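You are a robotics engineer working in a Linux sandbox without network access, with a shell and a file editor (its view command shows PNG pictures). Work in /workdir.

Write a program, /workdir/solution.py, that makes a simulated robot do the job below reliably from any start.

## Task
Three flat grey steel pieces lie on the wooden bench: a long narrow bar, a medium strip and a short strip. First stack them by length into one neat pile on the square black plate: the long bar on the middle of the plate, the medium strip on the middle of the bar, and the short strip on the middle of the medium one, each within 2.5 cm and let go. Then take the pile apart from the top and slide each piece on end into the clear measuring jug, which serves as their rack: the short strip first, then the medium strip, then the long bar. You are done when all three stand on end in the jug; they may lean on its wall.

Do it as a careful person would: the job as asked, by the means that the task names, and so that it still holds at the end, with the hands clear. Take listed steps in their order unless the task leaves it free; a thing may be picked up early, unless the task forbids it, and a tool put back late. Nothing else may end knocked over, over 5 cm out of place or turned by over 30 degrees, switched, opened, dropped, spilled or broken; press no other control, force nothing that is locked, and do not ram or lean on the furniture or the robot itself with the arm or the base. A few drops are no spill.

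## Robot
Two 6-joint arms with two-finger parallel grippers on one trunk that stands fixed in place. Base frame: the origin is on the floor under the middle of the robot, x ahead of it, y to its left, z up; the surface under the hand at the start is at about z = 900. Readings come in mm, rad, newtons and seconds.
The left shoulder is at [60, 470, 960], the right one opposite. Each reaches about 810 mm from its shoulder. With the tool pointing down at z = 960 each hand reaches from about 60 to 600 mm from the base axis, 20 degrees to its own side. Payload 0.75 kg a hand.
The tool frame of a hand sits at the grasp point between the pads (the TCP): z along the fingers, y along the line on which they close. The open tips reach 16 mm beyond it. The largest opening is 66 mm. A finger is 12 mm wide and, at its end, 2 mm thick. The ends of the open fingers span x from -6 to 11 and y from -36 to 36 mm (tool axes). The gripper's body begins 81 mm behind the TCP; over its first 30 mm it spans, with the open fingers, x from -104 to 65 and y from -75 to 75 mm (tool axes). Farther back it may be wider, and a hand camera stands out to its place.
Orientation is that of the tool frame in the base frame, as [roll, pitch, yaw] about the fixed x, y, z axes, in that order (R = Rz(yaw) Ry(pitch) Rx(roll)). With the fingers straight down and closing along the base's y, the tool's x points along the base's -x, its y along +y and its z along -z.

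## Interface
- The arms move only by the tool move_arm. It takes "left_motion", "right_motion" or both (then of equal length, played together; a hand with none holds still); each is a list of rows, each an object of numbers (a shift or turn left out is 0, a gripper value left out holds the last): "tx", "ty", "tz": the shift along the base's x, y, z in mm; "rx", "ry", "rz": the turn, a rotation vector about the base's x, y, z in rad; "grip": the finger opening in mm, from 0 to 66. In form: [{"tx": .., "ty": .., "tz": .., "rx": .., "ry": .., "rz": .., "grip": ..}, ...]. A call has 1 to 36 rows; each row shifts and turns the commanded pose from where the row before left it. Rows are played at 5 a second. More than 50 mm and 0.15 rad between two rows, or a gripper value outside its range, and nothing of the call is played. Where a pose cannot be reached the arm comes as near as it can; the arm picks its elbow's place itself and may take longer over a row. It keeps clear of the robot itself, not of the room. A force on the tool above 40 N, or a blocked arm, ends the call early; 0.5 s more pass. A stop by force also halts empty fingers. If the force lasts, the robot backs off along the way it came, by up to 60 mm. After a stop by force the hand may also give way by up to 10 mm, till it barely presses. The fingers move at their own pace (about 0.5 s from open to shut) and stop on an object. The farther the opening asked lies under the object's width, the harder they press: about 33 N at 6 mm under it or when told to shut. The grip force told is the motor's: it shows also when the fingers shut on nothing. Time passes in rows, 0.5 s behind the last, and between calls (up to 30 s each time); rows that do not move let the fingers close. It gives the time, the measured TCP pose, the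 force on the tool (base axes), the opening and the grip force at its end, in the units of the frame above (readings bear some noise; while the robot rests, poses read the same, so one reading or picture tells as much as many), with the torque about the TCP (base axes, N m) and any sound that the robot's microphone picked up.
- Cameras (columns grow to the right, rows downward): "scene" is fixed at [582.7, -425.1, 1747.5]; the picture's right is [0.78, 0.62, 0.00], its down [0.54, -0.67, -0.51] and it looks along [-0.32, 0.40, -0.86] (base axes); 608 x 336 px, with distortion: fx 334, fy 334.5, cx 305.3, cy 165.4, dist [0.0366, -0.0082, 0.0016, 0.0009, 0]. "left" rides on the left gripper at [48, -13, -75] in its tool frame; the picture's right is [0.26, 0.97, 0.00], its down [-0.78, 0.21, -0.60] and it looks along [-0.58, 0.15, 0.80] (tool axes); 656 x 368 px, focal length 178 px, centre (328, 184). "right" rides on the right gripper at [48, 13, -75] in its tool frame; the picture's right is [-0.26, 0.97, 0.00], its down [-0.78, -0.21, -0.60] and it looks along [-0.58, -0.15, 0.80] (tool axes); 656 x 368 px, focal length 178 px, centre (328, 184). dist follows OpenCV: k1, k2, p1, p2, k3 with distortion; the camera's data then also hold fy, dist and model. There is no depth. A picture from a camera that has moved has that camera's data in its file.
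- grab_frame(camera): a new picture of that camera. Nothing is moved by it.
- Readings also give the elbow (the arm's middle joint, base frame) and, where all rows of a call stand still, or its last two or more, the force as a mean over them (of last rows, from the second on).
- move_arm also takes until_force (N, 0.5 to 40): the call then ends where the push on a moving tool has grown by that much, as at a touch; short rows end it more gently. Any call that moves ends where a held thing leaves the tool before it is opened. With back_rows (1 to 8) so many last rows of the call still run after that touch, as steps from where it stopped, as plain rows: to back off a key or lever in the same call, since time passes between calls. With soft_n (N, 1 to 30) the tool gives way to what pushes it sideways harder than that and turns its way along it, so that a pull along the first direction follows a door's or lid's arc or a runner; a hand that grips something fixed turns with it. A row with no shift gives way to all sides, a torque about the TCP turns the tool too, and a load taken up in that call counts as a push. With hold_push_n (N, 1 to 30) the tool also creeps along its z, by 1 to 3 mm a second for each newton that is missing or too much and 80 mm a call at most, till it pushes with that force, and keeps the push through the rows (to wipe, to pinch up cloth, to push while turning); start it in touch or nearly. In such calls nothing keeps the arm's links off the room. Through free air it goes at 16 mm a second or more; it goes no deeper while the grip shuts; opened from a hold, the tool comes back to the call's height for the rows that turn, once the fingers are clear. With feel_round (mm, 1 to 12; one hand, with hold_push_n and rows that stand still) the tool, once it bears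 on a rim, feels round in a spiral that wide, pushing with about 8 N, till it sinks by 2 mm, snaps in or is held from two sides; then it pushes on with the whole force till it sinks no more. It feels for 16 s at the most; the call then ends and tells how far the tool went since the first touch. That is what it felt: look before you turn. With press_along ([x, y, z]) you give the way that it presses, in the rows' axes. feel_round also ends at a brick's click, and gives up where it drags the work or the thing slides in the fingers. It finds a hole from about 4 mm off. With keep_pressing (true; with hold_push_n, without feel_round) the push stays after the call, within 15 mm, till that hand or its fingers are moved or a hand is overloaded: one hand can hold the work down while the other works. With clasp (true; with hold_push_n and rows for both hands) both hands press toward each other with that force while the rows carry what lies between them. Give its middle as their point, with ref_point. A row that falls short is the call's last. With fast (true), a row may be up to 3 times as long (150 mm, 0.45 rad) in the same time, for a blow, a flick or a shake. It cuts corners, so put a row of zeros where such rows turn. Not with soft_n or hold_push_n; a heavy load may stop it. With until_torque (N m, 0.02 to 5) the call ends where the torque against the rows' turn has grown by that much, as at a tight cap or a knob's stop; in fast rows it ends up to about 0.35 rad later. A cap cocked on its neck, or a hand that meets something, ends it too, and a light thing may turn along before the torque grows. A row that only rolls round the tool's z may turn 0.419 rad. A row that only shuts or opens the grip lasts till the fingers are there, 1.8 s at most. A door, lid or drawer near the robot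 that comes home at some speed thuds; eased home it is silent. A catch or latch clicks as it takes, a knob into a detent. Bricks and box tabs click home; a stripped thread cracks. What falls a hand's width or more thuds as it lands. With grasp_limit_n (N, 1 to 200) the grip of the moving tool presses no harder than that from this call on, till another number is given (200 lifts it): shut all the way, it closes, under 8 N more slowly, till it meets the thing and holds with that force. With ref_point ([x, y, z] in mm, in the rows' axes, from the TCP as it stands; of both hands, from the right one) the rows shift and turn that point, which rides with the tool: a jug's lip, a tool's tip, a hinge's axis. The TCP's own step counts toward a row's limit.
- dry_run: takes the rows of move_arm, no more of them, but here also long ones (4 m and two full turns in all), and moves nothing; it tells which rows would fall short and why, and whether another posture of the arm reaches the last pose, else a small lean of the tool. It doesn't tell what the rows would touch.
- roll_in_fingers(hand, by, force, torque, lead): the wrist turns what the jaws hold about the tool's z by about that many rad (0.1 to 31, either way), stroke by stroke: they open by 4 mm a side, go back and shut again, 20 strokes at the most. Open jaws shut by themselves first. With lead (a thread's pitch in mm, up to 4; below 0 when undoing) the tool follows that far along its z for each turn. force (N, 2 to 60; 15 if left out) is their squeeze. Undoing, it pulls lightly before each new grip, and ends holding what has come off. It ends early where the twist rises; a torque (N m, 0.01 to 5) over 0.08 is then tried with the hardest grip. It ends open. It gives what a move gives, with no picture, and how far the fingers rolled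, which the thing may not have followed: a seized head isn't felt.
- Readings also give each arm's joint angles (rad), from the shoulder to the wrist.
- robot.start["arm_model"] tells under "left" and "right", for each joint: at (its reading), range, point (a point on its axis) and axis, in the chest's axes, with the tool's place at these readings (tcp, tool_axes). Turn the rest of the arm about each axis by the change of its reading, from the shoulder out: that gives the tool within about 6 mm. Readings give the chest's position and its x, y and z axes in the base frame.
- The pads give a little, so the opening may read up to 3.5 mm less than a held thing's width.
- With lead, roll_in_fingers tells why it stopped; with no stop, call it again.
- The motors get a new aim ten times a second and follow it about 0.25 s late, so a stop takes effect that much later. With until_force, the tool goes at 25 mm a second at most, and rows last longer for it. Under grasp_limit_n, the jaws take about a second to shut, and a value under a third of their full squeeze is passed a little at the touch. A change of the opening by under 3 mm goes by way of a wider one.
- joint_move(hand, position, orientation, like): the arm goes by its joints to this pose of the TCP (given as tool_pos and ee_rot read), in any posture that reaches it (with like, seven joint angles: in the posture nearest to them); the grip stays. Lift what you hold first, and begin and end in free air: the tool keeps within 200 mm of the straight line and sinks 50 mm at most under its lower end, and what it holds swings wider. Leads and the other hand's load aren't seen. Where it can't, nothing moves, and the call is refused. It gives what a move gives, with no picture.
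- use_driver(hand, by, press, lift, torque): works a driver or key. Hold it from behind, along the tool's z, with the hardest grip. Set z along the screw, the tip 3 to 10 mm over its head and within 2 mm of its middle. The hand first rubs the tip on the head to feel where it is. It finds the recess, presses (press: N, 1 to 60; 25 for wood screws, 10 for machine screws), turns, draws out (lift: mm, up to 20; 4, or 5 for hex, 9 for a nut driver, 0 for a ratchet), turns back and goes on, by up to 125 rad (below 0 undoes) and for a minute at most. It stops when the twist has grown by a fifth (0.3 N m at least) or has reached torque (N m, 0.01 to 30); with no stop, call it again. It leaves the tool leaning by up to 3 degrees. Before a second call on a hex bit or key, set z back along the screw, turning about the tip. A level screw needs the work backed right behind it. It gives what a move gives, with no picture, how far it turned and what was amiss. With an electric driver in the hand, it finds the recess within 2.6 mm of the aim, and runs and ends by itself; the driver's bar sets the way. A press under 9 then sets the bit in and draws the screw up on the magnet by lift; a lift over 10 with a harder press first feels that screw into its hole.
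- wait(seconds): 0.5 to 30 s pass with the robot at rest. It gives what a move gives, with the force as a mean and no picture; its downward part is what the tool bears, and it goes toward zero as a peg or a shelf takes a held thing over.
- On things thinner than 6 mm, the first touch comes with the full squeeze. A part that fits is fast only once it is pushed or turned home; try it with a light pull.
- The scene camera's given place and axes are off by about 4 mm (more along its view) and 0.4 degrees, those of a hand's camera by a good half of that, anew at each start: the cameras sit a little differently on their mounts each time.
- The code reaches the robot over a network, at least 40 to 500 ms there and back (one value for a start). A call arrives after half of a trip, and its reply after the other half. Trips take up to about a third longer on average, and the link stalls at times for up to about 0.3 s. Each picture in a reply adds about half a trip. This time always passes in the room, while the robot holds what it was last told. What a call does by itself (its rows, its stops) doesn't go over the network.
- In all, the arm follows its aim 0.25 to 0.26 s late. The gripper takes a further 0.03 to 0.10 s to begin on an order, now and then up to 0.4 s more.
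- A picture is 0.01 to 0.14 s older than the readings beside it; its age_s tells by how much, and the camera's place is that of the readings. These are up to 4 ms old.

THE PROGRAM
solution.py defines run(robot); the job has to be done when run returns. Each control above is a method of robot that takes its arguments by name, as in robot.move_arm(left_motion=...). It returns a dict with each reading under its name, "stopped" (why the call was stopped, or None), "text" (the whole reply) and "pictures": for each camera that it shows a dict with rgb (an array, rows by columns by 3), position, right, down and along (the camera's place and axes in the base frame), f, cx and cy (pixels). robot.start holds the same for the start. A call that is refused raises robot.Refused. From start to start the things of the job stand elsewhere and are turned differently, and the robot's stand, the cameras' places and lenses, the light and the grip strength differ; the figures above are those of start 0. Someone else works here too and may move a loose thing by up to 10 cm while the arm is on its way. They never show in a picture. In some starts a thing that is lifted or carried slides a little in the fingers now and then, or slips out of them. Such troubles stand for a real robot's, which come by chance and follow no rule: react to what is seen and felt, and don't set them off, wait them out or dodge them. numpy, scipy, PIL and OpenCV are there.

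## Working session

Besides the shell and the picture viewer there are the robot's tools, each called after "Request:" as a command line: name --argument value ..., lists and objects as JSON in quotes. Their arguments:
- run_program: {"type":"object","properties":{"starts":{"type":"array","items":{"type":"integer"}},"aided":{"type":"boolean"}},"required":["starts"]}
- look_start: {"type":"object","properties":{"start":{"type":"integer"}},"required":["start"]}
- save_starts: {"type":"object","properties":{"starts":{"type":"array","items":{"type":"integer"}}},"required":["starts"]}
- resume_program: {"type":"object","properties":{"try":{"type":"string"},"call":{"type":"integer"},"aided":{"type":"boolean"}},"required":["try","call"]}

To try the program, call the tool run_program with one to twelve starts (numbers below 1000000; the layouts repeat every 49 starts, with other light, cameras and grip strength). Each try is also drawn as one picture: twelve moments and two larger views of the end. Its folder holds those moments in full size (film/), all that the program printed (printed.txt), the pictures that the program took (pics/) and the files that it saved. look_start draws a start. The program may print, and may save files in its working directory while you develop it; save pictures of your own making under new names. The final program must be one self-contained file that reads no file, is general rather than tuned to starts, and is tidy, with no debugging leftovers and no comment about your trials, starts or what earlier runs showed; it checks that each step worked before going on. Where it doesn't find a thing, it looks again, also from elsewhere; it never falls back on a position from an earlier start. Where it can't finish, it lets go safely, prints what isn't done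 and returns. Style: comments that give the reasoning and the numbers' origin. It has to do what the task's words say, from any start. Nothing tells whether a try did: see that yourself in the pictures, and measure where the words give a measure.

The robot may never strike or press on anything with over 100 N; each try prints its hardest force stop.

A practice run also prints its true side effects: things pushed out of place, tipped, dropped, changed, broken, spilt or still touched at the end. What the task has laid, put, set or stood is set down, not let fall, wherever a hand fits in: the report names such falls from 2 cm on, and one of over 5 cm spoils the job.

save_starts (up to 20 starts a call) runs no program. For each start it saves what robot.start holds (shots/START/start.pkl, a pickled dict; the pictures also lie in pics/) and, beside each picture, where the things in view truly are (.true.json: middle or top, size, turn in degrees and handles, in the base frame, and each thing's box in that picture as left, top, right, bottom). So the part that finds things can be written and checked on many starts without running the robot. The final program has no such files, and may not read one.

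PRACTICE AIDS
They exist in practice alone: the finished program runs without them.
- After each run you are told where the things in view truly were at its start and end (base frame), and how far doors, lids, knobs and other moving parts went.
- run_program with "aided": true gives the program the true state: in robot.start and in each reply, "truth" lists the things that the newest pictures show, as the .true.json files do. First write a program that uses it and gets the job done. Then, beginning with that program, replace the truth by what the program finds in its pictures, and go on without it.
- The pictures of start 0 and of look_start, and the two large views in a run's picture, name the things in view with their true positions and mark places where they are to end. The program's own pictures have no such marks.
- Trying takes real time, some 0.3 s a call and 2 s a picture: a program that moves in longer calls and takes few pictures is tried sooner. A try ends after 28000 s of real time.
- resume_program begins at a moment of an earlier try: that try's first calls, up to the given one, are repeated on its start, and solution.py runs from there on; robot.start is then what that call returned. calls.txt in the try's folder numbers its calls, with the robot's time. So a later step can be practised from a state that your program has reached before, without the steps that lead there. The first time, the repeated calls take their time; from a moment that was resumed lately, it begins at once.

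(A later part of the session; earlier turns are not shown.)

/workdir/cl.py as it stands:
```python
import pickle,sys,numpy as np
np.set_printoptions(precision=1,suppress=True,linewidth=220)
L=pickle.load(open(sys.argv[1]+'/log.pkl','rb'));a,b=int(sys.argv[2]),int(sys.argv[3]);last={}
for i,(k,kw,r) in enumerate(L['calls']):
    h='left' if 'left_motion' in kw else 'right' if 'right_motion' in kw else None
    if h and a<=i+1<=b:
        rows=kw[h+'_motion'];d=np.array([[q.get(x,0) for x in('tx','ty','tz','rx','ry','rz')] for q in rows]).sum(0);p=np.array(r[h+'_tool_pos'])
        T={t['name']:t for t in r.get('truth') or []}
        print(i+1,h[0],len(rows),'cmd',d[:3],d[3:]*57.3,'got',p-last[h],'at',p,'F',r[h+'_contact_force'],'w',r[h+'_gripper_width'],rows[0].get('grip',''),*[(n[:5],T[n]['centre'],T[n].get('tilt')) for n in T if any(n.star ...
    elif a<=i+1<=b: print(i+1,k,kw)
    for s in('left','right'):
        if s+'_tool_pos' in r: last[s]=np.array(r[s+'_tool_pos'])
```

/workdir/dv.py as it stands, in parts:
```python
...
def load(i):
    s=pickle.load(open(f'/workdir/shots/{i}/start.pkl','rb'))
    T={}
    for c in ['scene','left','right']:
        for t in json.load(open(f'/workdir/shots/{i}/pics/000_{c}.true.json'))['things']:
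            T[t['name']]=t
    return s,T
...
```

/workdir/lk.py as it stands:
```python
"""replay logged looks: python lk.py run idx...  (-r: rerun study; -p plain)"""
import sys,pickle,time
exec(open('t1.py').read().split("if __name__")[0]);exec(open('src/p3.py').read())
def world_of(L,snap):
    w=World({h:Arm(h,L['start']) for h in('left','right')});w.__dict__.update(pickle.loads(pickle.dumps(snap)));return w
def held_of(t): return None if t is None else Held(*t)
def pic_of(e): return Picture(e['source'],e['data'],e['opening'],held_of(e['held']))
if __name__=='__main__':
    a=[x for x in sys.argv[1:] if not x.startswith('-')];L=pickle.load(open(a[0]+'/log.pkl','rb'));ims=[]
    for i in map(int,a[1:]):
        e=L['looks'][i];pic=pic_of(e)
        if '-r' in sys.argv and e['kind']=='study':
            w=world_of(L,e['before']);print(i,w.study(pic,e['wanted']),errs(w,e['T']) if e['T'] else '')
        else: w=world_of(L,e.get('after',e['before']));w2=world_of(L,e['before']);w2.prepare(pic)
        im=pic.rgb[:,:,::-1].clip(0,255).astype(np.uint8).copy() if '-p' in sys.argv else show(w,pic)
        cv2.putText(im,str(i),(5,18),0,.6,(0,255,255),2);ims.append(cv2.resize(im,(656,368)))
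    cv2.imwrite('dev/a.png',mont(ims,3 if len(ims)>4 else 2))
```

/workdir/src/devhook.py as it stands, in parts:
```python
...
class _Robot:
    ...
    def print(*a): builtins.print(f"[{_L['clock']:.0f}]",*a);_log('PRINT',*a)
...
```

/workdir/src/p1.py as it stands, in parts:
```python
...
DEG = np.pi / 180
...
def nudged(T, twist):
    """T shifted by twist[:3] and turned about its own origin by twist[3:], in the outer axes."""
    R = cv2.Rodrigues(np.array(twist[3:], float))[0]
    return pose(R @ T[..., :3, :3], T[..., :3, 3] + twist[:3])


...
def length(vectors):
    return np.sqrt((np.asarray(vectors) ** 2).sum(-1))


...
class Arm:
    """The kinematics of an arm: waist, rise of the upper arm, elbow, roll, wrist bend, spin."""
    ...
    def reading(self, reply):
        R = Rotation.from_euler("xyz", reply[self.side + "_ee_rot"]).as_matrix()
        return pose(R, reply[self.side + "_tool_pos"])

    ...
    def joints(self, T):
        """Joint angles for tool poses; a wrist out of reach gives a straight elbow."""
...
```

```bash
cd /workdir; cat > solution.py <<'EOF'
import numpy as np
def run(robot):
    def show(r):
        for t in r.get('truth') or []:
            if t['name'] in('short butt strip','water jug'): print(r.get('clock'),t['name'],t['centre'],t['yaw'],t.get('tilt'),t.get('foot_top_z'),end=' | ')
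        print()
    show(robot.grab_frame(camera='right'))
    robot.move_arm(right_motion=[{'grip':56}])
    for i in range(6): show(robot.grab_frame(camera='right'))
    for i in range(3): robot.wait(seconds=3);show(robot.grab_frame(camera='right'))
EOF
python cl.py runs/011_start0 374 395 short water | cut -c1-250;  python cl.py runs/011_start13 252 275 short water | cut -c1-250
```

```text
374 r 1 cmd [ 0.7 -1.  -6. ] [-1.3  0.3 -0.5] got [ 1.7  0.7 -5.3] at [ 368.8   80.  1036. ] F [-9.8, -17.1, -7.7] w 49.7  ('short', [365.0, 75.0, 976.0], 96) ('water', [349.0, 60.0, 972.0], 0)
375 r 1 cmd [ 1.3 -1.9 -8.2] [-0.6  0.6  0.4] got [-0.9 -0.2 -1.6] at [ 367.9   79.8 1034.4] F [-0.6, 0.4, 1.4] w 49.7  ('short', [364.0, 75.0, 974.0], 97) ('water', [349.0, 60.0, 972.0], 0)
376 r 1 cmd [-0.3  1.3 -2.6] [-0.2 -0.2 -0.3] got [ 1.5 -0.9 -4.6] at [ 369.4   78.9 1029.8] F [2.7, 2.9, 4.0] w 49.7  ('short', [365.0, 73.0, 970.0], 97) ('water', [349.0, 60.0, 972.0], 0)
377 r 1 cmd [-0.6  4.9  4.1] [ 1.1 -0.3  0.8] got [-0.7  3.3 -1.2] at [ 368.7   82.2 1028.6] F [-14.8, -25.3, -9.4] w 49.8  ('short', [365.0, 78.0, 964.0], 95) ('water', [349.0, 60.0, 972.0], 0)
378 r 1 cmd [ 3.3 -3.5 -3.4] [-0.6  0.8 -0.9] got [1.  1.2 0.7] at [ 369.7   83.4 1029.3] F [6.2, 12.9, 8.4] w 49.7  ('short', [366.0, 79.0, 964.0], 96) ('water', [349.0, 60.0, 972.0], 0)
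379 r 1 cmd [-0.5 -3.7 -9.2] [-1.6  0.5 -0.2] got [-1.1 -1.7  0.1] at [ 368.6   81.7 1029.4] F [14.0, 22.7, 15.9] w 49.7  ('short', [365.0, 78.0, 964.0], 95) ('water', [349.0, 60.0, 972.0], 0)
380 r 1 cmd [0.  0.  8.9] [0. 0. 0.] got [-1.  -4.9 -0.4] at [ 367.6   76.8 1029. ] F [-15.7, -25.4, -10.7] w 49.7  ('short', [365.0, 73.0, 964.0], 95) ('water', [349.0, 60.0, 972.0], 0)
381 r 1 cmd [0 0 0] [0. 0. 0.] got [ 1.7 -0.7  1.8] at [ 369.3   76.1 1030.8] F [-16.4, -25.5, -9.1] w 55.6 56.0 ('short', [367.0, 76.0, 952.0], 131) ('water', [350.0, 59.0, 972.0], 0)
382 wait {'seconds': 1}
383 r 5 cmd [-1.2 -0.3 35.5] [-0.6 -0.4  1.7] got [ 0.5  1.3 22.7] at [ 370.1   77.5 1053.6] F [-2.7, -4.9, 0.0] w 55.6  ('short', [364.0, 74.0, 951.0], 132) ('water', [350.0, 59.0, 972.0], 0)
384 r 7 cmd [-16.2 -26.8  74.9] [ 2.8 -2.2  1.1] got [-12.2 -20.   51. ] at [ 357.9   57.5 1104.6] F [0.2, 2.3, -6.4] w 55.6  ('short', [364.0, 74.0, 951.0], 132) ('water', [350.0, 59.0, 972.0], 0)
385 r 1 cmd [  2.8   4.5 -20.8] [-1.9  1.2 -0.6] got [-0.4 -2.2  8. ] at [ 357.5   55.3 1112.6] F [-5.9, -10.1, -4.2] w 55.6  ('short', [364.0, 74.0, 951.0], 132) ('water', [350.0, 59.0, 972.0], 0)
386 r 1 cmd [-1.5  2.2 -5.8] [-0.6  0.5  0.5] got [-1.5  1.2 -5.3] at [ 356.    56.5 1107.3] F [-6.6, -11.9, -4.1] w 55.6  ('short', [364.0, 74.0, 951.0], 132) ('water', [350.0, 59.0, 972.0], 0)
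387 r 1 cmd [ 4.1 -1.3 -0.6] [-0.  -0.2  0. ] got [ 1.3 -0.4  1.3] at [ 357.3   56.1 1108.6] F [-1.1, -1.8, 1.4] w 55.6  ('short', [364.0, 74.0, 951.0], 132) ('water', [350.0, 59.0, 972.0], 0)
388 r 1 cmd [-3.7  2.8 -1.9] [-0.2  0.2  0.5] got [-0.5  0.6 -9.2] at [ 356.8   56.7 1099.4] F [-1.3, -4.7, -0.1] w 55.6  ('short', [364.0, 74.0, 951.0], 132) ('water', [350.0, 59.0, 972.0], 0)
389 r 1 cmd [ 1.8 -0.7  7.2] [ 1.  -0.5 -0.2] got [ 3.1  5.8 -9.6] at [ 359.9   62.5 1089.8] F [2.0, 2.7, -5.2] w 55.6  ('short', [364.0, 74.0, 951.0], 132) ('water', [350.0, 59.0, 972.0], 0)
390 r 1 cmd [ -5.1 -11.6  39.3] [ 2.7 -1.6 -0.3] got [ -3.2 -10.2  35.8] at [ 356.7   52.3 1125.6] F [0.6, 3.7, -5.1] w 55.6  ('short', [364.0, 74.0, 951.0], 132) ('water', [350.0, 59.0, 972.0], 0)
391 r 1 cmd [  1.7  12.  -40.9] [-3.8  1.6  0.1] got [-0.2  2.4 -9.8] at [ 356.5   54.7 1115.8] F [-0.1, -0.3, 2.6] w 55.6  ('short', [364.0, 74.0, 951.0], 132) ('water', [350.0, 59.0, 972.0], 0)
392 r 1 cmd [ 2.3  1.2 -9. ] [-0.7  1.2 -0.1] got [-0.2  0.1 -8.6] at [ 356.3   54.8 1107.2] F [-7.0, -12.5, -5.9] w 55.6  ('short', [364.0, 74.0, 951.0], 132) ('water', [350.0, 59.0, 972.0], 0)
393 r 1 cmd [0 0 0] [0. 0. 0.] got [0.  0.1 0.3] at [ 356.3   54.9 1107.5] F [-6.7, -11.1, -4.6] w 65.6 66.0 ('short', [364.0, 74.0, 951.0], 132) ('water', [350.0, 59.0, 972.0], 0)
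394 grab_frame {'camera': 'right'}
395 r 4 cmd [-18.7 -36.   22.9] [ 2.8  0.  -9.7] got [-16.2 -28.7   9. ] at [ 340.1   26.2 1116.5] F [13.8, 22.4, 8.6] w 65.6  ('short', [364.0, 74.0, 951.0], 132) ('water', [350.0, 59.0, 972.0], 0)
252 l 1 cmd [  4.3  -1.1 -10.1] [ 0.6  1.1 -0.5] got [  1.8  -2.5 -10.6] at [ 462.2  100.9 1039.2] F [-20.1, 18.1, -14.3] w 49.9  ('short', [455.0, 111.0, 978.0], 95) ('water', [436.0, 116.0, 972.0], 0)
253 l 1 cmd [ 1.8 -0.7 -2.8] [0.8 0.2 0.3] got [ 2.7 -1.5 -2.8] at [ 464.9   99.4 1036.4] F [-22.3, 19.7, -14.7] w 49.9  ('short', [457.0, 111.0, 976.0], 96) ('water', [436.0, 116.0, 972.0], 0)
254 l 1 cmd [-3.7  0.7  5.4] [-0.6 -0.7 -0.1] got [ 0.3 -0.2 -6.6] at [ 465.2   99.2 1029.8] F [17.5, -15.8, 6.0] w 49.9  ('short', [457.0, 111.0, 969.0], 97) ('water', [436.0, 116.0, 972.0], 0)
255 l 1 cmd [  2.6  -4.2 -13.4] [ 1.   1.6 -0.1] got [-1.2 -1.9 -1.6] at [ 464.    97.3 1028.2] F [-22.1, 21.0, -15.0] w 49.9  ('short', [455.0, 109.0, 968.0], 97) ('water', [436.0, 116.0, 972.0], 0)
256 l 1 cmd [ 4.9  2.9 -2.5] [ 0.2  0.1 -0. ] got [ 3.6  2.2 -1.6] at [ 467.6   99.5 1026.6] F [-20.6, 18.2, -12.1] w 49.9  ('short', [459.0, 111.0, 966.0], 97) ('water', [436.0, 116.0, 972.0], 0)
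257 l 1 cmd [-2.9 -4.7 -2.5] [0.1 0.4 0.1] got [-0.1 -2.2 -2.2] at [ 467.5   97.3 1024.4] F [-19.0, 18.6, -13.3] w 49.9  ('short', [458.0, 109.0, 964.0], 98) ('water', [436.0, 116.0, 972.0], 0)
258 l 1 cmd [-0.7  1.9 -1.6] [ 0.4 -0.5  0.2] got [ 1.7 -2.1 -0.1] at [ 469.2   95.2 1024.3] F [20.5, -17.5, 16.9] w 49.9  ('short', [459.0, 108.0, 964.0], 99) ('water', [436.0, 116.0, 972.0], 0)
259 l 1 cmd [-4.7  4.4  9.3] [ 0.  -0.1  0. ] got [-3.4  2.7  0.4] at [ 465.8   97.9 1024.7] F [21.0, -19.0, 7.6] w 49.9  ('short', [457.0, 110.0, 964.0], 96) ('water', [436.0, 116.0, 972.0], 0)
260 l 1 cmd [0.  0.  7.2] [0. 0. 0.] got [-3.1  4.1  7.2] at [ 462.7  102.  1031.9] F [-15.7, 15.1, -14.4] w 49.9  ('short', [454.0, 114.0, 971.0], 96) ('water', [436.0, 116.0, 972.0], 0)
261 l 1 cmd [0 0 0] [0. 0. 0.] got [ 0.  -0.7  1.5] at [ 462.7  101.3 1033.4] F [-11.1, 11.1, -9.4] w 55.9 56.0 ('short', [459.0, 110.0, 951.0], 133) ('water', [441.0, 112.0, 972.0], 0)
262 wait {'seconds': 1}
263 l 4 cmd [ 2.3 -2.  17.1] [ 1.1  1.1 -0.3] got [ 1.7 -1.8 24.8] at [ 464.4   99.2 1059.6] F [-21.9, 22.0, -14.4] w 55.9  ('short', [459.0, 110.0, 951.0], 133) ('water', [441.0, 112.0, 972.0], 0)
264 l 1 cmd [-0.9  3.3 15.8] [-0.  -0.5  0.1] got [-1.   2.5 16.4] at [ 463.4  101.7 1076. ] F [-22.2, 20.6, -15.9] w 55.9  ('short', [459.0, 110.0, 951.0], 133) ('water', [441.0, 112.0, 972.0], 0)
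265 l 5 cmd [-12.4  10.8  52.8] [-1.8 -1.3 -0.1] got [-9.4  6.2 36. ] at [ 454.   107.9 1112. ] F [6.2, -6.6, -1.7] w 55.9  ('short', [459.0, 110.0, 951.0], 133) ('water', [441.0, 112.0, 972.0], 0)
266 l 1 cmd [  6.3  -4.4 -21.8] [2.  1.9 0.2] got [0.8 0.6 0. ] at [ 454.8  108.5 1112. ] F [2.1, -2.5, 6.1] w 55.9  ('short', [459.0, 110.0, 951.0], 133) ('water', [441.0, 112.0, 972.0], 0)
267 l 1 cmd [ 0.7 -1.2 -2.3] [0.2 0.4 0.6] got [ 2.2 -0.6 -7.5] at [ 457.   107.9 1104.5] F [-11.6, 10.8, -7.0] w 55.9  ('short', [459.0, 110.0, 951.0], 133) ('water', [441.0, 112.0, 972.0], 0)
268 l 1 cmd [-3.2 -2.3  5.1] [-0.5 -0.3 -1. ] got [-0.6 -2.1 -1.7] at [ 456.4  105.8 1102.8] F [1.9, -0.2, -0.4] w 55.9  ('short', [459.0, 110.0, 951.0], 133) ('water', [441.0, 112.0, 972.0], 0)
269 l 1 cmd [-5.1  6.  26.4] [-1.9 -2.2  0.8] got [-2.6  2.9 15.3] at [ 453.8  108.7 1118.1] F [2.7, -2.1, -5.2] w 55.9  ('short', [459.0, 110.0, 951.0], 133) ('water', [441.0, 112.0, 972.0], 0)
270 l 1 cmd [  9.9  -4.1 -31.8] [ 2.5  2.4 -0.2] got [  3.3  -0.7 -15.6] at [ 457.1  108.  1102.5] F [-7.2, 4.5, -1.7] w 55.9  ('short', [459.0, 110.0, 951.0], 133) ('water', [441.0, 112.0, 972.0], 0)
271 l 1 cmd [-4.7 -2.3 11.4] [-1.4 -0.7 -0.1] got [ 0.1 -0.1  0.8] at [ 457.2  107.9 1103.3] F [-4.7, 5.0, -0.2] w 55.9  ('short', [459.0, 110.0, 951.0], 133) ('water', [441.0, 112.0, 972.0], 0)
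272 l 1 cmd [-1.4 -0.2  6.3] [-0.7 -0.5 -0.1] got [ 0.9 -1.6 -0.1] at [ 458.1  106.3 1103.2] F [-0.8, -1.0, -0.6] w 55.9  ('short', [459.0, 110.0, 951.0], 133) ('water', [441.0, 112.0, 972.0], 0)
273 l 1 cmd [-6.8  5.7 21.4] [-1.2 -1.3  0.1] got [-3.6  2.5 10. ] at [ 454.5  108.8 1113.2] F [2.9, -2.6, -5.3] w 55.9  ('short', [459.0, 110.0, 951.0], 133) ('water', [441.0, 112.0, 972.0], 0)
274 l 1 cmd [0 0 0] [0. 0. 0.] got [0.  0.2 0. ] at [ 454.5  109.  1113.2] F [4.6, -2.7, -5.5] w 66.0 66.0 ('short', [459.0, 110.0, 951.0], 133) ('water', [441.0, 112.0, 972.0], 0)
275 grab_frame {'camera': 'left'}
```

Request:
resume_program --try "runs/011_start0" --call 380 --aided true

```text
start 0: the program ran to its end; ended at 565 s after 14 calls; force stops 2, the hardest at 40 N; side effects: none; picture: runs/012_start0/film.png
truly, at the start (base frame, mm): sawn flat bar middle [341.0, -247.0, 905.0], turned 180.0 degrees; scaly cover plate middle [390.0, -137.0, 903.0], turned 180.0 degrees; long butt strip middle [469.0, -309.0, 904.0], turned 180.0 degrees; short butt strip middle [384.0, 268.0, 904.0], turned 180.0 degrees; water jug middle [349.0, 60.0, 972.0], turned -136.0 degrees; sanding block middle [700.0, -467.0, 915.0], turned 180.0 degrees
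truly, at the end (base frame, mm): sawn flat bar middle [388.0, -137.0, 911.0], turned -180.0 degrees; scaly cover plate middle [390.0, -136.0, 903.0], turned 180.0 degrees; long butt strip middle [391.0, -138.0, 920.0], turned 180.0 degrees; short butt strip middle [364.0, 71.0, 951.0], turned -112.0 degrees; water jug middle [351.0, 58.0, 972.0], turned -136.0 degrees; vice jaw middle [255.0, 770.0, 970.0], slid to -0.0 (shut 0.0, open 80.0); vice screw bar middle [180.0, 770.0, 946.0], turned to -0.0 degrees (shut 0.0, open 200.0); lid middle [750.0, -10.0, 1019.0], turned 180.0 degrees; tin of primer middle [750.0, -10.0, 958.0], turned 180.0 degrees; steel offcut middle [735.0, 187.0, 918.0], turned 30.0 degrees; steel offcut middle [737.0, 233.0, 918.0], turned -110.0 degrees; scrap dish middle [760.0, 210.0, 921.0], turned 180.0 degrees; steel offcut middle [787.0, 186.0, 918.0], turned -40.0 degrees
truly, parts that move: vice jaw slides from 0 (shut) to 80 (open) mm: -0 at the start, -0 to -0 on the way, -0 at the end; vice screw bar turns from 0 (shut) to 200 (open) degrees: -0 at the start, -0 to -0 on the way, -0 at the end
None short butt strip [359.0, 60.0, 962.0] -120.0 108 [904.0, 1021.0] | None water jug [350.0, 60.0, 972.0] -136.0 0 [900.0, 1045.0] | 
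None short butt strip [364.0, 71.0, 951.0] -112.0 132 [904.0, 999.0] | None water jug [351.0, 58.0, 972.0] -136.0 0 [900.0, 1045.0] | 
None short butt strip [364.0, 71.0, 951.0] -112.0 132 [904.0, 999.0] | None water jug [351.0, 58.0, 972.0] -136.0 0 [900.0, 1045.0] | 
None short butt strip [364.0, 71.0, 951.0] -112.0 132 [904.0, 999.0] | None water jug [351.0, 58.0, 972.0] -136.0 0 [900.0, 1045.0] | 
None short butt strip [364.0, 71.0, 951.0] -112.0 132 [904.0, 999.0] | None water jug [351.0, 58.0, 972.0] -136.0 0 [900.0, 1045.0] | 
None short butt strip [364.0, 71.0, 951.0] -112.0 132 [904.0, 999.0] | None water jug [351.0, 58.0, 972.0] -136.0 0 [900.0, 1045.0] | 
None short butt strip [364.0, 71.0, 951.0] -112.0 132 [904.0, 999.0] | None water jug [351.0, 58.0, 972.0] -136.0 0 [900.0, 1045.0] | 
None short butt strip [364.0, 71.0, 951.0] -112.0 132 [904.0, 999.0] | None water jug [351.0, 58.0, 972.0] -136.0 0 [900.0, 1045.0] | 
None short butt strip [364.0, 71.0, 951.0] -112.0 132 [904.0, 999.0] | None water jug [351.0, 58.0, 972.0] -136.0 0 [900.0, 1045.0] | 
None short butt strip [364.0, 71.0, 951.0] -112.0 132 [904.0, 999.0] | None water jug [351.0, 58.0, 972.0] -136.0 0 [900.0, 1045.0] |
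```

```bash
cd /workdir; cat > jl.py <<'EOF'
exec(open('src/p1.py').read())
import pickle,sys
np.set_printoptions(precision=1,suppress=True,linewidth=220,formatter={'float':lambda x:f'{x:6.1f}'})
L=pickle.load(open(sys.argv[1]+'/log.pkl','rb'));h=sys.argv[2];a,b=map(int,sys.argv[3:5]);s=L['start'];arm=Arm(h,s);C=arm.reading(s);q0=arm.joints(C);a0=q0
for i,(k,kw,r) in enumerate(L['calls']):
    if h+'_tool_pos' not in r: continue
    q=arm.joints(arm.reading(r))
    if h+'_motion' in kw:
        for row in kw[h+'_motion']: C=nudged(C,np.array([row.get(x,0) for x in('tx','ty','tz','rx','ry','rz')],float))
        if r['stopped']: C=arm.reading(r)
    am=arm.joints(C)
    if a<=i+1<=b: print(i+1,len(kw.get(h+'_motion',[])),'q',(q[:3]/DEG),'da',(am-a0)[:3]*1e3,'dq',(q-q0)[:3]*1e3,'lead',(am-q)*1e3,'F %.0f'%length(r[h+'_contact_force']),'t %.1f'%r['clock'],'REACH' if 'reach' in r['text'] else '')
    q0=q;a0=am
EOF
python jl.py runs/011_start0 right 352 400
```

```text
352 3 q [  81.1   63.3   56.8] da [ -38.5  113.3  117.1] dq [ -34.8   69.8  109.1] lead [ -10.7   72.0   66.9   26.2  -49.6    0.4] F 26 t 522.0 
353 10 q [  63.2   62.7   40.7] da [-316.0  -43.5 -275.0] dq [-313.7  -10.4 -281.4] lead [ -13.0   38.9   73.3   44.4  -41.1  -19.5] F 29 t 524.9 
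354 5 q [  58.8   53.2   26.6] da [ -73.7 -155.4 -220.4] dq [ -75.2 -166.0 -245.1] lead [ -11.5   49.5   98.0   30.7  -57.8   -9.4] F 34 t 526.7 
357 1 q [  58.9   52.9   28.8] da [   7.0   16.2   43.6] dq [   0.3   -4.4   38.0] lead [  -4.8   70.1  103.6   27.3  -60.0   -1.5] F 20 t 529.4 
358 1 q [  58.9   52.9   30.7] da [   0.8  -36.0    8.4] dq [   0.5   -0.8   32.8] lead [  -4.5   35.0   79.2   28.7  -40.8   -3.3] F 7 t 530.5 
359 1 q [  59.0   51.7   29.9] da [   0.3  -17.5  -21.6] dq [   2.0  -20.2  -14.0] lead [  -6.3   37.7   71.6   26.6  -38.6   -8.1] F 35 t 531.5 
360 1 q [  58.8   50.9   31.2] da [  -8.0  -12.3   23.5] dq [  -3.0  -13.1   23.3] lead [ -11.3   38.5   71.8   30.4  -35.7   -5.0] F 8 t 532.6 
361 1 q [  58.9   50.2   30.9] da [   7.5  -15.9  -11.6] dq [   0.8  -13.2   -6.4] lead [  -4.6   35.8   66.6   24.3  -34.2   -5.9] F 27 t 533.6 
362 1 q [  59.1   48.9   30.4] da [   0.5  -14.2   10.5] dq [   4.4  -21.9   -8.5] lead [  -8.5   43.5   85.5   32.2  -52.4  -13.6] F 33 t 534.7 
363 1 q [  58.8   48.7   31.0] da [ -10.1   -8.8   13.8] dq [  -5.7   -4.3   10.6] lead [ -12.9   39.0   88.7   34.3  -51.0  -13.4] F 6 t 536.0 
364 1 q [  58.9   48.7   32.0] da [   7.9    5.6    7.3] dq [   2.2   -0.5   18.1] lead [  -7.2   45.1   78.0   35.5  -42.0   -4.3] F 12 t 537.0 
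365 1 q [  58.9   48.2   31.9] da [  -4.1  -26.5  -24.6] dq [  -0.0   -7.8   -2.5] lead [ -11.3   26.4   55.9   28.5  -31.6   -7.3] F 24 t 538.1 
366 1 q [  58.9   47.1   30.5] da [  -2.3   -8.6   -8.1] dq [  -0.9  -19.1  -23.5] lead [ -12.7   36.8   71.3   27.5  -43.8  -10.3] F 33 t 539.1 
367 1 q [  58.9   46.4   31.3] da [   4.4  -12.5   24.1] dq [  -0.1  -11.8   14.0] lead [  -8.2   36.1   81.4   32.9  -44.3   -2.8] F 7 t 540.2 
368 1 q [  58.9   45.7   31.2] da [   2.5  -16.5  -18.1] dq [  -0.3  -12.6   -2.7] lead [  -5.5   32.2   66.0   23.6  -36.0   -1.1] F 30 t 541.2 
369 1 q [  58.9   44.5   30.7] da [   1.0  -19.7   -6.3] dq [   1.2  -21.7   -8.5] lead [  -5.7   34.2   68.2   27.9  -43.6   -3.8] F 31 t 542.4 
370 1 q [  58.9   43.5   30.6] da [  -2.5  -20.5   -5.8] dq [  -0.1  -17.9   -2.0] lead [  -8.2   31.6   64.5   28.4  -45.4   -6.6] F 23 t 543.6 
371 1 q [  58.9   42.7   30.5] da [  -1.5  -21.4  -10.5] dq [  -0.1  -13.9   -1.5] lead [  -9.6   24.1   55.4   22.9  -29.3   -0.7] F 11 t 544.7 
372 1 q [  58.9   40.8   28.8] da [  -0.5  -25.7  -18.1] dq [  -0.4  -32.1  -29.2] lead [  -9.8   30.5   66.5   31.6  -40.1  -10.5] F 27 t 545.8 
373 1 q [  58.9   40.0   29.2] da [   3.0  -19.1   -3.9] dq [  -0.3  -14.3    6.4] lead [  -6.4   25.7   56.2   25.1  -38.4   -6.6] F 25 t 546.8 
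374 1 q [  59.0   38.9   28.0] da [   1.8  -14.9  -14.0] dq [   1.4  -19.0  -20.9] lead [  -6.0   29.8   63.2   23.1  -33.0   -5.1] F 21 t 547.9 
375 1 q [  58.9   38.8   27.9] da [  -6.4   -5.3   13.6] dq [  -1.2   -2.4   -0.7] lead [ -11.2   26.9   77.5   25.8  -40.2   -9.8] F 2 t 549.0 
376 1 q [  58.9   38.4   28.0] da [   4.2   -4.5    0.0] dq [  -0.4   -6.4    0.5] lead [  -6.7   28.7   77.0   25.0  -47.1   -7.9] F 6 t 550.0 
377 1 q [  59.0   38.0   27.5] da [   1.7   -7.2  -20.3] dq [   2.4   -7.7   -7.6] lead [  -7.4   29.2   64.3   31.9  -45.5  -11.2] F 31 t 551.1 
378 1 q [  58.9   37.9   27.3] da [  -7.8   -5.0   -2.2] dq [  -1.5   -1.9   -3.2] lead [ -13.6   26.1   65.4   28.3  -27.9   -0.1] F 17 t 552.1 
379 1 q [  59.0   38.2   27.9] da [   0.4   -4.3   13.4] dq [   1.7    6.7    9.7] lead [ -14.9   15.0   69.1   23.7  -19.5   -2.8] F 31 t 553.2 
380 1 q [  58.9   38.3   27.7] da [   0.0   -8.3  -44.9] dq [  -2.4    1.6   -3.4] lead [ -12.5    5.2   27.7   24.0  -11.9   -2.1] F 32 t 554.3 
381 1 q [  58.7   38.1   26.9] da [   0.0    0.0    0.0] dq [  -3.1   -4.1  -13.6] lead [  -9.5    9.3   41.3   23.7  -21.5   -2.1] F 32 t 555.5 
382 0 q [  58.7   38.1   27.0] da [   0.0    0.0    0.0] dq [  -0.4    0.9    1.9] lead [  -9.1    8.4   39.4   23.5  -18.5   -1.4] F 27 t 557.4 
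383 5 q [  58.7   28.7    4.1] da [   0.4  -94.1 -299.9] dq [   0.5 -164.9 -400.7] lead [  -9.3   79.3  140.1   25.9  -66.9  -16.9] F 6 t 559.2 REACH
384 7 q [  58.6   34.4    4.9] da [  -2.2  133.8   -0.7] dq [  -1.9   99.6   14.1] lead [  -9.6  113.5  125.2   24.3  -53.9  -10.5] F 7 t 561.5 
385 1 q [  58.6   35.6    5.8] da [   2.3  -40.6  -12.7] dq [  -0.6   21.3   15.8] lead [  -6.7   51.6   96.7   19.8  -35.4   -5.1] F 12 t 562.6 
386 1 q [  58.8   34.3    4.1] da [   2.5  -22.3  -25.2] dq [   3.3  -22.4  -29.0] lead [  -7.5   51.7  100.6   24.9  -39.6   -9.7] F 14 t 563.7 
387 1 q [  58.6   34.9    5.0] da [  -7.1   -8.6  -14.0] dq [  -2.2    9.2   15.0] lead [ -12.3   33.9   71.6   25.5  -23.1  -12.5] F 3 t 565.0 
388 1 q [  58.7   33.1    3.1] da [   7.5  -14.1  -21.6] dq [   1.7  -30.4  -33.5] lead [  -6.5   50.2   83.4   27.3  -38.6  -12.0] F 5 t 566.1 
389 1 q [  58.7   30.5    0.0] da [  -3.9    7.5   -5.8] dq [  -0.1  -45.7  -53.6] lead [ -10.3  103.4  131.2   27.4  -51.1  -11.8] F 6 t 567.1 
390 1 q [  58.3   35.3    2.8] da [  -3.3   34.4  -65.7] dq [  -7.1   84.3   48.6] lead [  -6.5   53.5   16.9   19.7   10.0   -1.0] F 6 t 568.2 
391 1 q [  58.7   36.6    7.1] da [  13.1  -94.2  -52.8] dq [   7.5   21.7   74.5] lead [  -0.8  -62.3 -110.4   20.8   78.9    8.8] F 3 t 569.3 
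392 1 q [  58.8   36.0    7.4] da [  -6.5  -21.9  -12.7] dq [   0.6   -9.9    5.3] lead [  -7.9  -74.3 -128.5   34.5   82.8   11.5] F 15 t 570.4 REACH
393 1 q [  58.8   36.3    7.8] da [   0.0    0.0    0.0] dq [   0.5    4.5    8.3] lead [  -8.4  -78.8 -136.7   35.7   88.6   11.6] F 14 t 571.7 
395 4 q [  60.3   53.0   36.2] da [  19.6  392.6  642.6] dq [  25.7  291.3  495.9] lead [ -14.4   22.5    9.9   43.7   18.0   -8.2] F 28 t 574.6 
396 9 q [  51.3   67.2   70.7] da [-168.1  259.0  636.5] dq [-155.9  247.9  600.9] lead [ -26.6   33.6   45.5   59.6  -43.3  -15.1] F 20 t 577.3 
397 4 q [  51.7   68.0   80.7] da [   5.9  -27.3  168.2] dq [   5.7   15.0  175.7] lead [ -26.3   -8.7   38.0   60.8  -54.2  -31.8] F 8 t 578.9 
399 1 q [  51.7   68.0   80.8] da [   0.0    0.0    0.0] dq [   1.1    0.1    1.4] lead [ -27.4   -8.8   36.5   62.6  -54.8  -37.6] F 7 t 581.2 
400 1 q [  51.5   67.2   81.1] da [ -11.0  -21.1    5.5] dq [  -4.5  -14.2    4.8] lead [ -33.9  -15.8   37.2   59.9  -56.0  -46.2] F 6 t 582.2 
```

```bash
cd /workdir; cat > ff.py <<'EOF'
exec(open('src/p1.py').read())
import pickle,sys
np.set_printoptions(precision=1,suppress=True,linewidth=220)
D=[]
for run in sys.argv[1:]:
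    L=pickle.load(open(run+'/log.pkl','rb'));s=L['start'];arms={h:Arm(h,s) for h in('left','right')};last={h:arms[h].joints(arms[h].reading(s)) for h in arms}
    for i,(k,kw,r) in enumerate(L['calls']):
        for h,arm in arms.items():
            if h+'_motion' in kw:
                q=arm.joints(arm.reading(r));F=np.array(r[h+'_contact_force']);load=r[h+'_finger_force']>5 and r[h+'_gripper_width']>10
                D.append([q[2]/DEG,length(F),load])
                if r['stopped']: print(run,i+1,h,'stop q0',last[h]/DEG,'q',q/DEG,'rows',[[round(x.get(k,0),1) for k in('tx','ty','tz')] for x in kw[h+'_motion']][:4])
                last[h]=q
D=np.array(D)
for a,b in zip([0,15,22,26,30,34,38,42,46,52,60,80],[15,22,26,30,34,38,42,46,52,60,80,180]):
    m=(D[:,0]>=a)&(D[:,0]<b)
    if m.any(): print(a,b,m.sum(),np.percentile(D[m,1],[50,90,100]))
EOF
python ff.py runs/011_start0 runs/011_start13 runs/010_start13; grep -o '"text".*' /dev/null; python - <<'EOF'
import pickle
L=pickle.load(open('/workdir/runs/011_start0/log.pkl','rb'))
for i in (382,391): print(L['calls'][i][2]['text'][:600],'\n')
import numpy as np
m=L['start']['arm_model']['right'];print(m['range'],m['at'])
for i in (376,383,388): print(L['calls'][i][2]['right_joint angles'])
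EOF
```

```text
runs/011_start0 156 left stop q0 [-39.9  31.3  12.7 -18.   95.   47.1] q [-39.9  34.3  19.2 -17.9  91.6  47.9] rows [[-2.4, -1.1, -2.9]]
runs/011_start0 255 right stop q0 [ 32.5  27.7  33.3  41.9  63.4 -66.8] q [ 31.3  29.3  34.9  41.   66.1 -66.8] rows [[-0.3, -5.3, 36.4], [-0.5, -5.0, 5.5], [-0.6, -6.5, 7.1], [-0.6, -6.5, 7.2]]
runs/011_start13 175 left stop q0 [-60.   33.4  34.8  10.8  66.5 -26. ] q [-60.1  33.7  34.7  10.9  66.6 -26.1] rows [[-1.2, 1.4, 19.0], [-2.9, -2.0, 16.5], [-0.5, 0.8, 10.7]]
runs/011_start13 177 left stop q0 [-60.1  33.7  34.7  10.9  66.6 -26.1] q [-60.3  35.5  37.3  10.8  68.  -26.3] rows [[-3.9, 5.7, 23.2], [-2.5, 2.3, 6.6], [-3.2, 3.0, 8.6], [-3.5, 2.8, 8.6]]
runs/010_start13 402 left stop q0 [-65.2  40.6  32.7  33.8  61.7 -45.7] q [-63.3  40.9  33.9  32.5  57.  -42.6] rows [[10.5, 4.3, 28.1], [10.8, 1.3, 4.9], [13.0, 2.8, 5.3], [13.1, 4.0, 4.6]]
runs/010_start13 404 left stop q0 [-63.3  40.9  33.9  32.5  57.  -42.6] q [-64.7  41.9  37.5  33.1  58.  -44.3] rows [[-3.7, 1.8, 3.4], [-5.2, 2.6, 4.9], [-6.8, 3.4, 6.4], [-6.8, 3.4, 6.4]]
0 15 67 [ 7.4 20.  37.2]
15 22 4 [34.3 36.9 38. ]
22 26 4 [33.8 34.7 34.8]
26 30 31 [27.9 34.7 36.9]
30 34 60 [27.3 33.9 37.5]
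34 38 169 [27.3 33.3 38.4]
38 42 194 [26.9 32.3 36.3]
42 46 99 [26.9 31.1 33.2]
46 52 143 [21.1 29.  31.7]
52 60 83 [22.4 26.4 29.4]
60 80 143 [14.7 22.4 25.5]
80 180 376 [11.3 16.8 21.8]
clock: 559.2
left_tool_pos: [302.7, 556.0, 1180.7]
left_ee_rot: [-3.114, 0.344, 3.141]
left_contact_force: [0.3, -0.3, 0.3]
left_wrist_torque: [-0.01, 0.0, 0.02]
left_gripper_width: 65.4
left_finger_force: 0.0
left_joint angles: [-0.482, -0.459, 0.0, 1.642, 0.182, 1.663, -0.443]
left_elbow: [-12.5, 431.9, 1254.8]
right_tool_pos: [370.1, 77.5, 1053.6]
right_ee_rot: [3.044, 0.457, -2.119]
right_contact_force: [-2.7, -4.9, 0.0]
right_wrist_torque: [-0.21, 0.19, 0.09]
right_gripper_width: 55.6
right_finger_force: 0.0
right_joint angles: [1.025, 0.89, 0.0, 0.236, 0.096, 1.56, 0.0]
right_elbow: [202 

clock: 570.4
left_tool_pos: [302.6, 556.0, 1180.8]
left_ee_rot: [-3.114, 0.344, 3.141]
left_contact_force: [-0.1, 0.1, -0.3]
left_wrist_torque: [0.02, -0.03, -0.04]
left_gripper_width: 65.4
left_finger_force: 0.0
left_joint angles: [-0.482, -0.459, 0.0, 1.642, 0.182, 1.663, -0.443]
left_elbow: [-12.5, 431.9, 1254.8]
right_tool_pos: [356.3, 54.8, 1107.2]
right_ee_rot: [3.059, 0.48, -2.093]
right_contact_force: [-7.0, -12.5, -5.9]
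right_wrist_torque: [0.34, -0.08, 0.04]
right_gripper_width: 55.6
right_finger_force: 0.1
right_joint angles: [1.026, 0.761, 0.0, 0.293, 0.093, 1.609, -0.017]
right_el 

[[-3.05433, 3.05433], [-1.81514, 1.22173], [0.0, 0.0], [0.03491, 3.10669], [-3.05433, 3.05433], [-1.8326, 2.19911], [-3.05433, 3.05433]] [0.52901, 0.00716, 0.0, 1.45805, 0.00227, 1.68529, 0.52674]
[1.03, 0.716, 0.0, 0.668, 0.105, 1.257, -0.023]
[1.023, 0.777, 0.0, 0.278, 0.103, 1.607, -0.019]
[1.025, 0.841, 0.0, 0.199, 0.099, 1.639, -0.014]
```

```bash
cd /workdir; python cl.py runs/011_start13 438 451 sawn long water | cut -c1-270 | sed 's/F \[.*w /w /';  python cl.py runs/011_start13 334 346 long short| cut -c1-250 | sed 's/F \[.*w /w /'; python cl.py runs/011_start0 538 552 sawn long water | cut -c1-270 | sed 's/F \[.*w /w /'; python - <<'EOF'
import pickle
L=pickle.load(open('/workdir/runs/011_start0/log.pkl','rb'))
for t in L['looks'][-1]['T'].values():
    if 'jug' in t['name'] or 'short' in t['name']: print(t)
EOF
```

```text
438 l 1 cmd [-0.8 -0.1 -9.7] [0.9 0.3 0.2] got [ 0.3 -0.1 -6.4] at [ 416.1  143.8 1103.4] w 29.7  ('sawn ', [421.0, 143.0, 1027.0], 86) ('long ', [464.0, 111.0, 969.0], 125) ('water', [442.0, 112.0, 973.0], 0)
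439 l 1 cmd [ 0.4  3.6 -5. ] [ 0.7  0.8 -0.2] got [ 0.4 -0.2 -0.5] at [ 416.5  143.6 1102.9] w 29.7  ('sawn ', [421.0, 143.0, 1027.0], 86) ('long ', [465.0, 111.0, 969.0], 125) ('water', [442.0, 112.0, 972.0], 0)
440 l 1 cmd [-0.2  1.2 -1.4] [ 0.4  0.4 -0. ] got [-0.7  0.1  0. ] at [ 415.8  143.7 1102.9] w 29.7  ('sawn ', [420.0, 143.0, 1027.0], 86) ('long ', [464.0, 111.0, 969.0], 125) ('water', [442.0, 112.0, 973.0], 0)
441 l 1 cmd [2.3 0.7 3. ] [ 0.  -0.1  0.7] got [-1.   2.1 -0.3] at [ 414.8  145.8 1102.6] w 29.7  ('sawn ', [420.0, 145.0, 1026.0], 85) ('long ', [464.0, 112.0, 970.0], 124) ('water', [441.0, 113.0, 973.0], 1)
442 l 1 cmd [ 0.3 -1.2 -6.3] [-0.   0.  -0.4] got [ 1.5 -1.3 -0.3] at [ 416.3  144.5 1102.3] w 29.8  ('sawn ', [420.0, 144.0, 1026.0], 86) ('long ', [464.0, 111.0, 970.0], 125) ('water', [442.0, 112.0, 973.0], 0)
443 l 1 cmd [-2.6 -0.1 -3.3] [0.8 0.6 0.4] got [ 0.2  0.  -0.3] at [ 416.5  144.5 1102. ] w 29.7  ('sawn ', [421.0, 144.0, 1026.0], 86) ('long ', [464.0, 111.0, 970.0], 125) ('water', [441.0, 112.0, 973.0], 0)
444 l 1 cmd [ 0.   0.  14.7] [0. 0. 0.] got [-2.9  2.5 -0.1] at [ 413.6  147.  1101.9] w 29.8  ('sawn ', [419.0, 146.0, 1026.0], 85) ('long ', [464.0, 112.0, 971.0], 124) ('water', [441.0, 113.0, 973.0], 1)
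445 l 1 cmd [0 0 0] [0. 0. 0.] got [-0.2  0.1  0.1] at [ 413.4  147.1 1102. ] w 49.5 50.0 ('sawn ', [469.0, 92.0, 1006.0], 124) ('long ', [467.0, 109.0, 970.0], 124) ('water', [444.0, 110.0, 972.0], 0)
446 wait {'seconds': 1}
447 l 5 cmd [ 2.1 -2.1 37.8] [ 0.3  0.3 -0. ] got [ 4.5  0.5 34.2] at [ 418.   147.6 1136.3] w 49.5  ('sawn ', [469.0, 92.0, 1006.0], 124) ('long ', [467.0, 109.0, 970.0], 124) ('water', [444.0, 110.0, 972.0], 0)
448 l 2 cmd [-4.6 -0.5 27.2] [-1.  -0.3 -0.3] got [-3.8  0.2 27.3] at [ 414.2  147.8 1163.6] w 49.5  ('sawn ', [469.0, 92.0, 1006.0], 124) ('long ', [467.0, 109.0, 970.0], 124) ('water', [444.0, 110.0, 972.0], 0)
449 l 6 cmd [-0.5 -0.3 48.5] [-0.1 -0.2  0.1] got [ 0.4 -0.1 49.2] at [ 414.6  147.7 1212.8] w 49.5  ('sawn ', [469.0, 92.0, 1006.0], 124) ('long ', [467.0, 109.0, 970.0], 124) ('water', [444.0, 110.0, 972.0], 0)
450 l 1 cmd [0 0 0] [0. 0. 0.] got [-0.5  0.4 -0.1] at [ 414.1  148.1 1212.7] w 66.1 66.0 ('sawn ', [469.0, 92.0, 1006.0], 124) ('long ', [467.0, 109.0, 970.0], 124) ('water', [444.0, 110.0, 972.0], 0)
451 grab_frame {'camera': 'left'}
334 l 1 cmd [ 3.6  0.2 -5.2] [ 0.5  1.  -0.3] got [ 0.6 -0.4 -9.4] at [ 461.5  101.8 1059.6] w 49.9  ('long ', [448.0, 118.0, 995.0], 108) ('short', [458.0, 110.0, 951.0], 133)
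335 l 1 cmd [ 1.9 -0.3 -3.6] [0.5 0.2 0.6] got [ 2.3 -1.2 -3.3] at [ 463.8  100.6 1056.3] w 49.9  ('long ', [448.0, 118.0, 992.0], 109) ('short', [458.0, 110.0, 951.0], 133)
336 l 1 cmd [-5.7  1.3 11.8] [-1.1 -1.3 -0.6] got [ 0.1 -0.7 -3.9] at [ 463.9   99.9 1052.4] w 49.9  ('long ', [448.0, 119.0, 989.0], 111) ('short', [458.0, 110.0, 951.0], 133)
337 l 1 cmd [  5.   -1.5 -17.1] [1.1 2.1 0.5] got [-0.2  0.2 -0.4] at [ 463.7  100.1 1052. ] w 49.9  ('long ', [447.0, 119.0, 989.0], 111) ('short', [458.0, 110.0, 951.0], 133)
338 l 1 cmd [-0.2  0.3 -7.8] [0.3 0.5 0.2] got [ 0.6 -0.2 -0.6] at [ 464.3   99.9 1051.4] w 49.9  ('long ', [448.0, 119.0, 988.0], 111) ('short', [458.0, 110.0, 951.0], 133)
339 l 1 cmd [-2.5 -0.2 -3.2] [ 0.8  0.5 -0.8] got [ 0.1  0.  -0.2] at [ 464.4   99.9 1051.2] w 49.9  ('long ', [448.0, 119.0, 988.0], 111) ('short', [458.0, 110.0, 951.0], 133)
340 l 1 cmd [-1.1 -1.  -2.7] [ 0.4  0.2 -0.4] got [ 0.8 -0.9 -0.6] at [ 465.2   99.  1050.6] w 49.9  ('long ', [448.0, 118.0, 988.0], 112) ('short', [458.0, 110.0, 951.0], 133)
341 l 1 cmd [ 0.   0.  10.3] [0. 0. 0.] got [-3.4  2.   1.2] at [ 461.8  101.  1051.8] w 49.6  ('long ', [446.0, 119.0, 988.0], 110) ('short', [458.0, 110.0, 951.0], 133)
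342 l 1 cmd [0 0 0] [0. 0. 0.] got [ 0.  -0.1  0. ] at [ 461.8  100.9 1051.8] w 55.9 56.0 ('long ', [462.0, 109.0, 976.0], 125) ('short', [461.0, 108.0, 952.0], 131)
343 wait {'seconds': 1}
344 l 4 cmd [ 1.1 -1.2 29.1] [ 0.3  0.2 -0.3] got [ 0.1 -1.5 28.7] at [ 462.    99.4 1080.6] w 55.9  ('long ', [462.0, 109.0, 976.0], 125) ('short', [461.0, 108.0, 952.0], 131)
345 l 1 cmd [ 1.7  3.6 13.4] [-0.2 -0.5  0.9] got [ 0.4  0.9 13.1] at [ 462.4  100.3 1093.7] w 55.9  ('long ', [462.0, 109.0, 976.0], 125) ('short', [461.0, 108.0, 952.0], 131)
346 l 5 cmd [-3.9  0.2 39.7] [-0.2 -0.4 -0.4] got [-0.6  1.8 40.3] at [ 461.8  102.1 1134. ] w 55.9  ('long ', [462.0, 109.0, 976.0], 125) ('short', [461.0, 108.0, 952.0], 131)
538 r 1 cmd [-0.3 -0.5 -1.8] [-0.3 -0.4  0.7] got [ 0.2  0.4 -0.2] at [ 336.9   26.1 1110.7] w 29.9  ('sawn ', [339.0, 29.0, 1032.0], 87) ('long ', [368.0, 76.0, 969.0], 125) ('water', [351.0, 61.0, 972.0], 0)
539 r 1 cmd [-0.8 -1.4  0.4] [-0.1 -0.   0.1] got [-0.4 -0.4 -4.6] at [ 336.5   25.7 1106.1] w 29.9  ('sawn ', [339.0, 29.0, 1028.0], 86) ('long ', [367.0, 76.0, 969.0], 124) ('water', [351.0, 61.0, 972.0], 0)
540 r 1 cmd [ 0.3  2.3 -0.7] [ 0.   0.9 -0.4] got [-0.2 -0.3 -0.3] at [ 336.3   25.4 1105.8] w 29.9  ('sawn ', [339.0, 29.0, 1027.0], 86) ('long ', [367.0, 76.0, 969.0], 124) ('water', [351.0, 61.0, 972.0], 0)
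541 r 1 cmd [ 2.1  1.5 -1.5] [ 0.2 -0.2 -0.4] got [ 1.1  0.6 -0.4] at [ 337.4   26.  1105.4] w 29.9  ('sawn ', [339.0, 29.0, 1027.0], 86) ('long ', [367.0, 76.0, 969.0], 124) ('water', [351.0, 61.0, 972.0], 0)
542 r 1 cmd [-2.2 -2.1 -9.7] [-1.4  0.6  0.7] got [ 0.2  0.5 -5. ] at [ 337.6   26.5 1100.4] w 29.9  ('sawn ', [339.0, 30.0, 1022.0], 87) ('long ', [368.0, 76.0, 969.0], 123) ('water', [351.0, 61.0, 972.0], 0)
543 r 1 cmd [-1.8  2.3 -2.1] [-0.1 -0.2 -0.1] got [ 0.   0.  -0.2] at [ 337.6   26.5 1100.2] w 29.9  ('sawn ', [339.0, 30.0, 1022.0], 87) ('long ', [368.0, 76.0, 969.0], 123) ('water', [351.0, 61.0, 972.0], 0)
544 r 1 cmd [-0.   0.6 -2.5] [-0.2  0.1 -0.1] got [-0.3  0.7 -4. ] at [ 337.3   27.2 1096.2] w 29.9  ('sawn ', [339.0, 30.0, 1018.0], 86) ('long ', [370.0, 76.0, 969.0], 122) ('water', [351.0, 61.0, 972.0], 0)
545 r 1 cmd [ 2.6 -1.1 -2.2] [0.1 0.4 0.2] got [ 1.1 -0.1 -3.9] at [ 338.4   27.1 1092.3] w 29.9  ('sawn ', [339.0, 30.0, 1014.0], 87) ('long ', [370.0, 76.0, 970.0], 122) ('water', [351.0, 61.0, 972.0], 0)
546 r 1 cmd [-4.2 -1.3  9.4] [ 1.  -0.8 -0.1] got [0.  0.8 0.1] at [ 338.4   27.9 1092.4] w 29.9  ('sawn ', [340.0, 31.0, 1014.0], 87) ('long ', [370.0, 76.0, 970.0], 122) ('water', [351.0, 61.0, 972.0], 0)
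547 r 1 cmd [-1.2 -1.9  2.9] [ 0.4 -0.3 -0.1] got [-1.4 -1.6 -0.3] at [ 337.    26.3 1092.1] w 29.9  ('sawn ', [339.0, 30.0, 1014.0], 86) ('long ', [370.0, 76.0, 970.0], 122) ('water', [351.0, 61.0, 972.0], 0)
548 r 1 cmd [0.  0.  7.1] [0. 0. 0.] got [-1.8 -2.4  0.9] at [ 335.2   23.9 1093. ] w 29.9  ('sawn ', [337.0, 27.0, 1015.0], 86) ('long ', [369.0, 73.0, 970.0], 122) ('water', [350.0, 58.0, 973.0], 0)
549 r 1 cmd [0 0 0] [0. 0. 0.] got [ 0.2 -0.1  5.1] at [ 335.4   23.8 1098.1] w 50.2 50.0 ('sawn ', [337.0, 27.0, 1014.0], 86) ('long ', [369.0, 73.0, 970.0], 122) ('water', [350.0, 58.0, 972.0], 0)
550 wait {'seconds': 1}
551 r 5 cmd [ 1.   4.7 25.5] [-1.4  0.6  1.1] got [ 0.9  2.7 32.9] at [ 336.5   26.6 1131.8] w 50.2  ('sawn ', [337.0, 27.0, 1014.0], 86) ('long ', [369.0, 73.0, 970.0], 122) ('water', [350.0, 58.0, 972.0], 0)
552 r 2 cmd [-3.3 -2.9 27.6] [ 0.4 -0.5  0.8] got [-3.3 -1.8 27.8] at [ 333.2   24.8 1159.6] w 50.2  ('sawn ', [337.0, 27.0, 1014.0], 86) ('long ', [369.0, 73.0, 970.0], 122) ('water', [350.0, 58.0, 972.0], 0)
{'name': 'short butt strip', 'centre': [372.0, 78.0, 953.0], 'size': [120.0, 50.0, 8.0], 'yaw': -105.0, 'tilt': 129, 'foot_top_z': [904.0, 1002.0]}
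{'name': 'water jug', 'centre': [351.0, 61.0, 972.0], 'size': [173.0, 120.0, 145.0], 'yaw': -136.0, 'tilt': 0, 'foot_top_z': [900.0, 1045.0], 'handles': [[293.0, 5.0, 980.0]]}
{'name': 'jug', 'top': [361.0, 71.0, 904.0], 'size': [72.0, 72.0], 'yaw': -136.0}
```

```bash
cd /workdir; export OMP_NUM_THREADS=1; python lk.py runs/011_start13 27 33 39 38 && cp dev/a.png dev/b.png; python lk.py runs/011_start0 34 40 46 45; python - <<'EOF'
import cv2,numpy as np
cv2.imwrite('/workdir/dev/a.png',np.vstack([cv2.imread('/workdir/dev/b.png'),cv2.imread('/workdir/dev/a.png')]))
EOF
```

```text
(no output)
```

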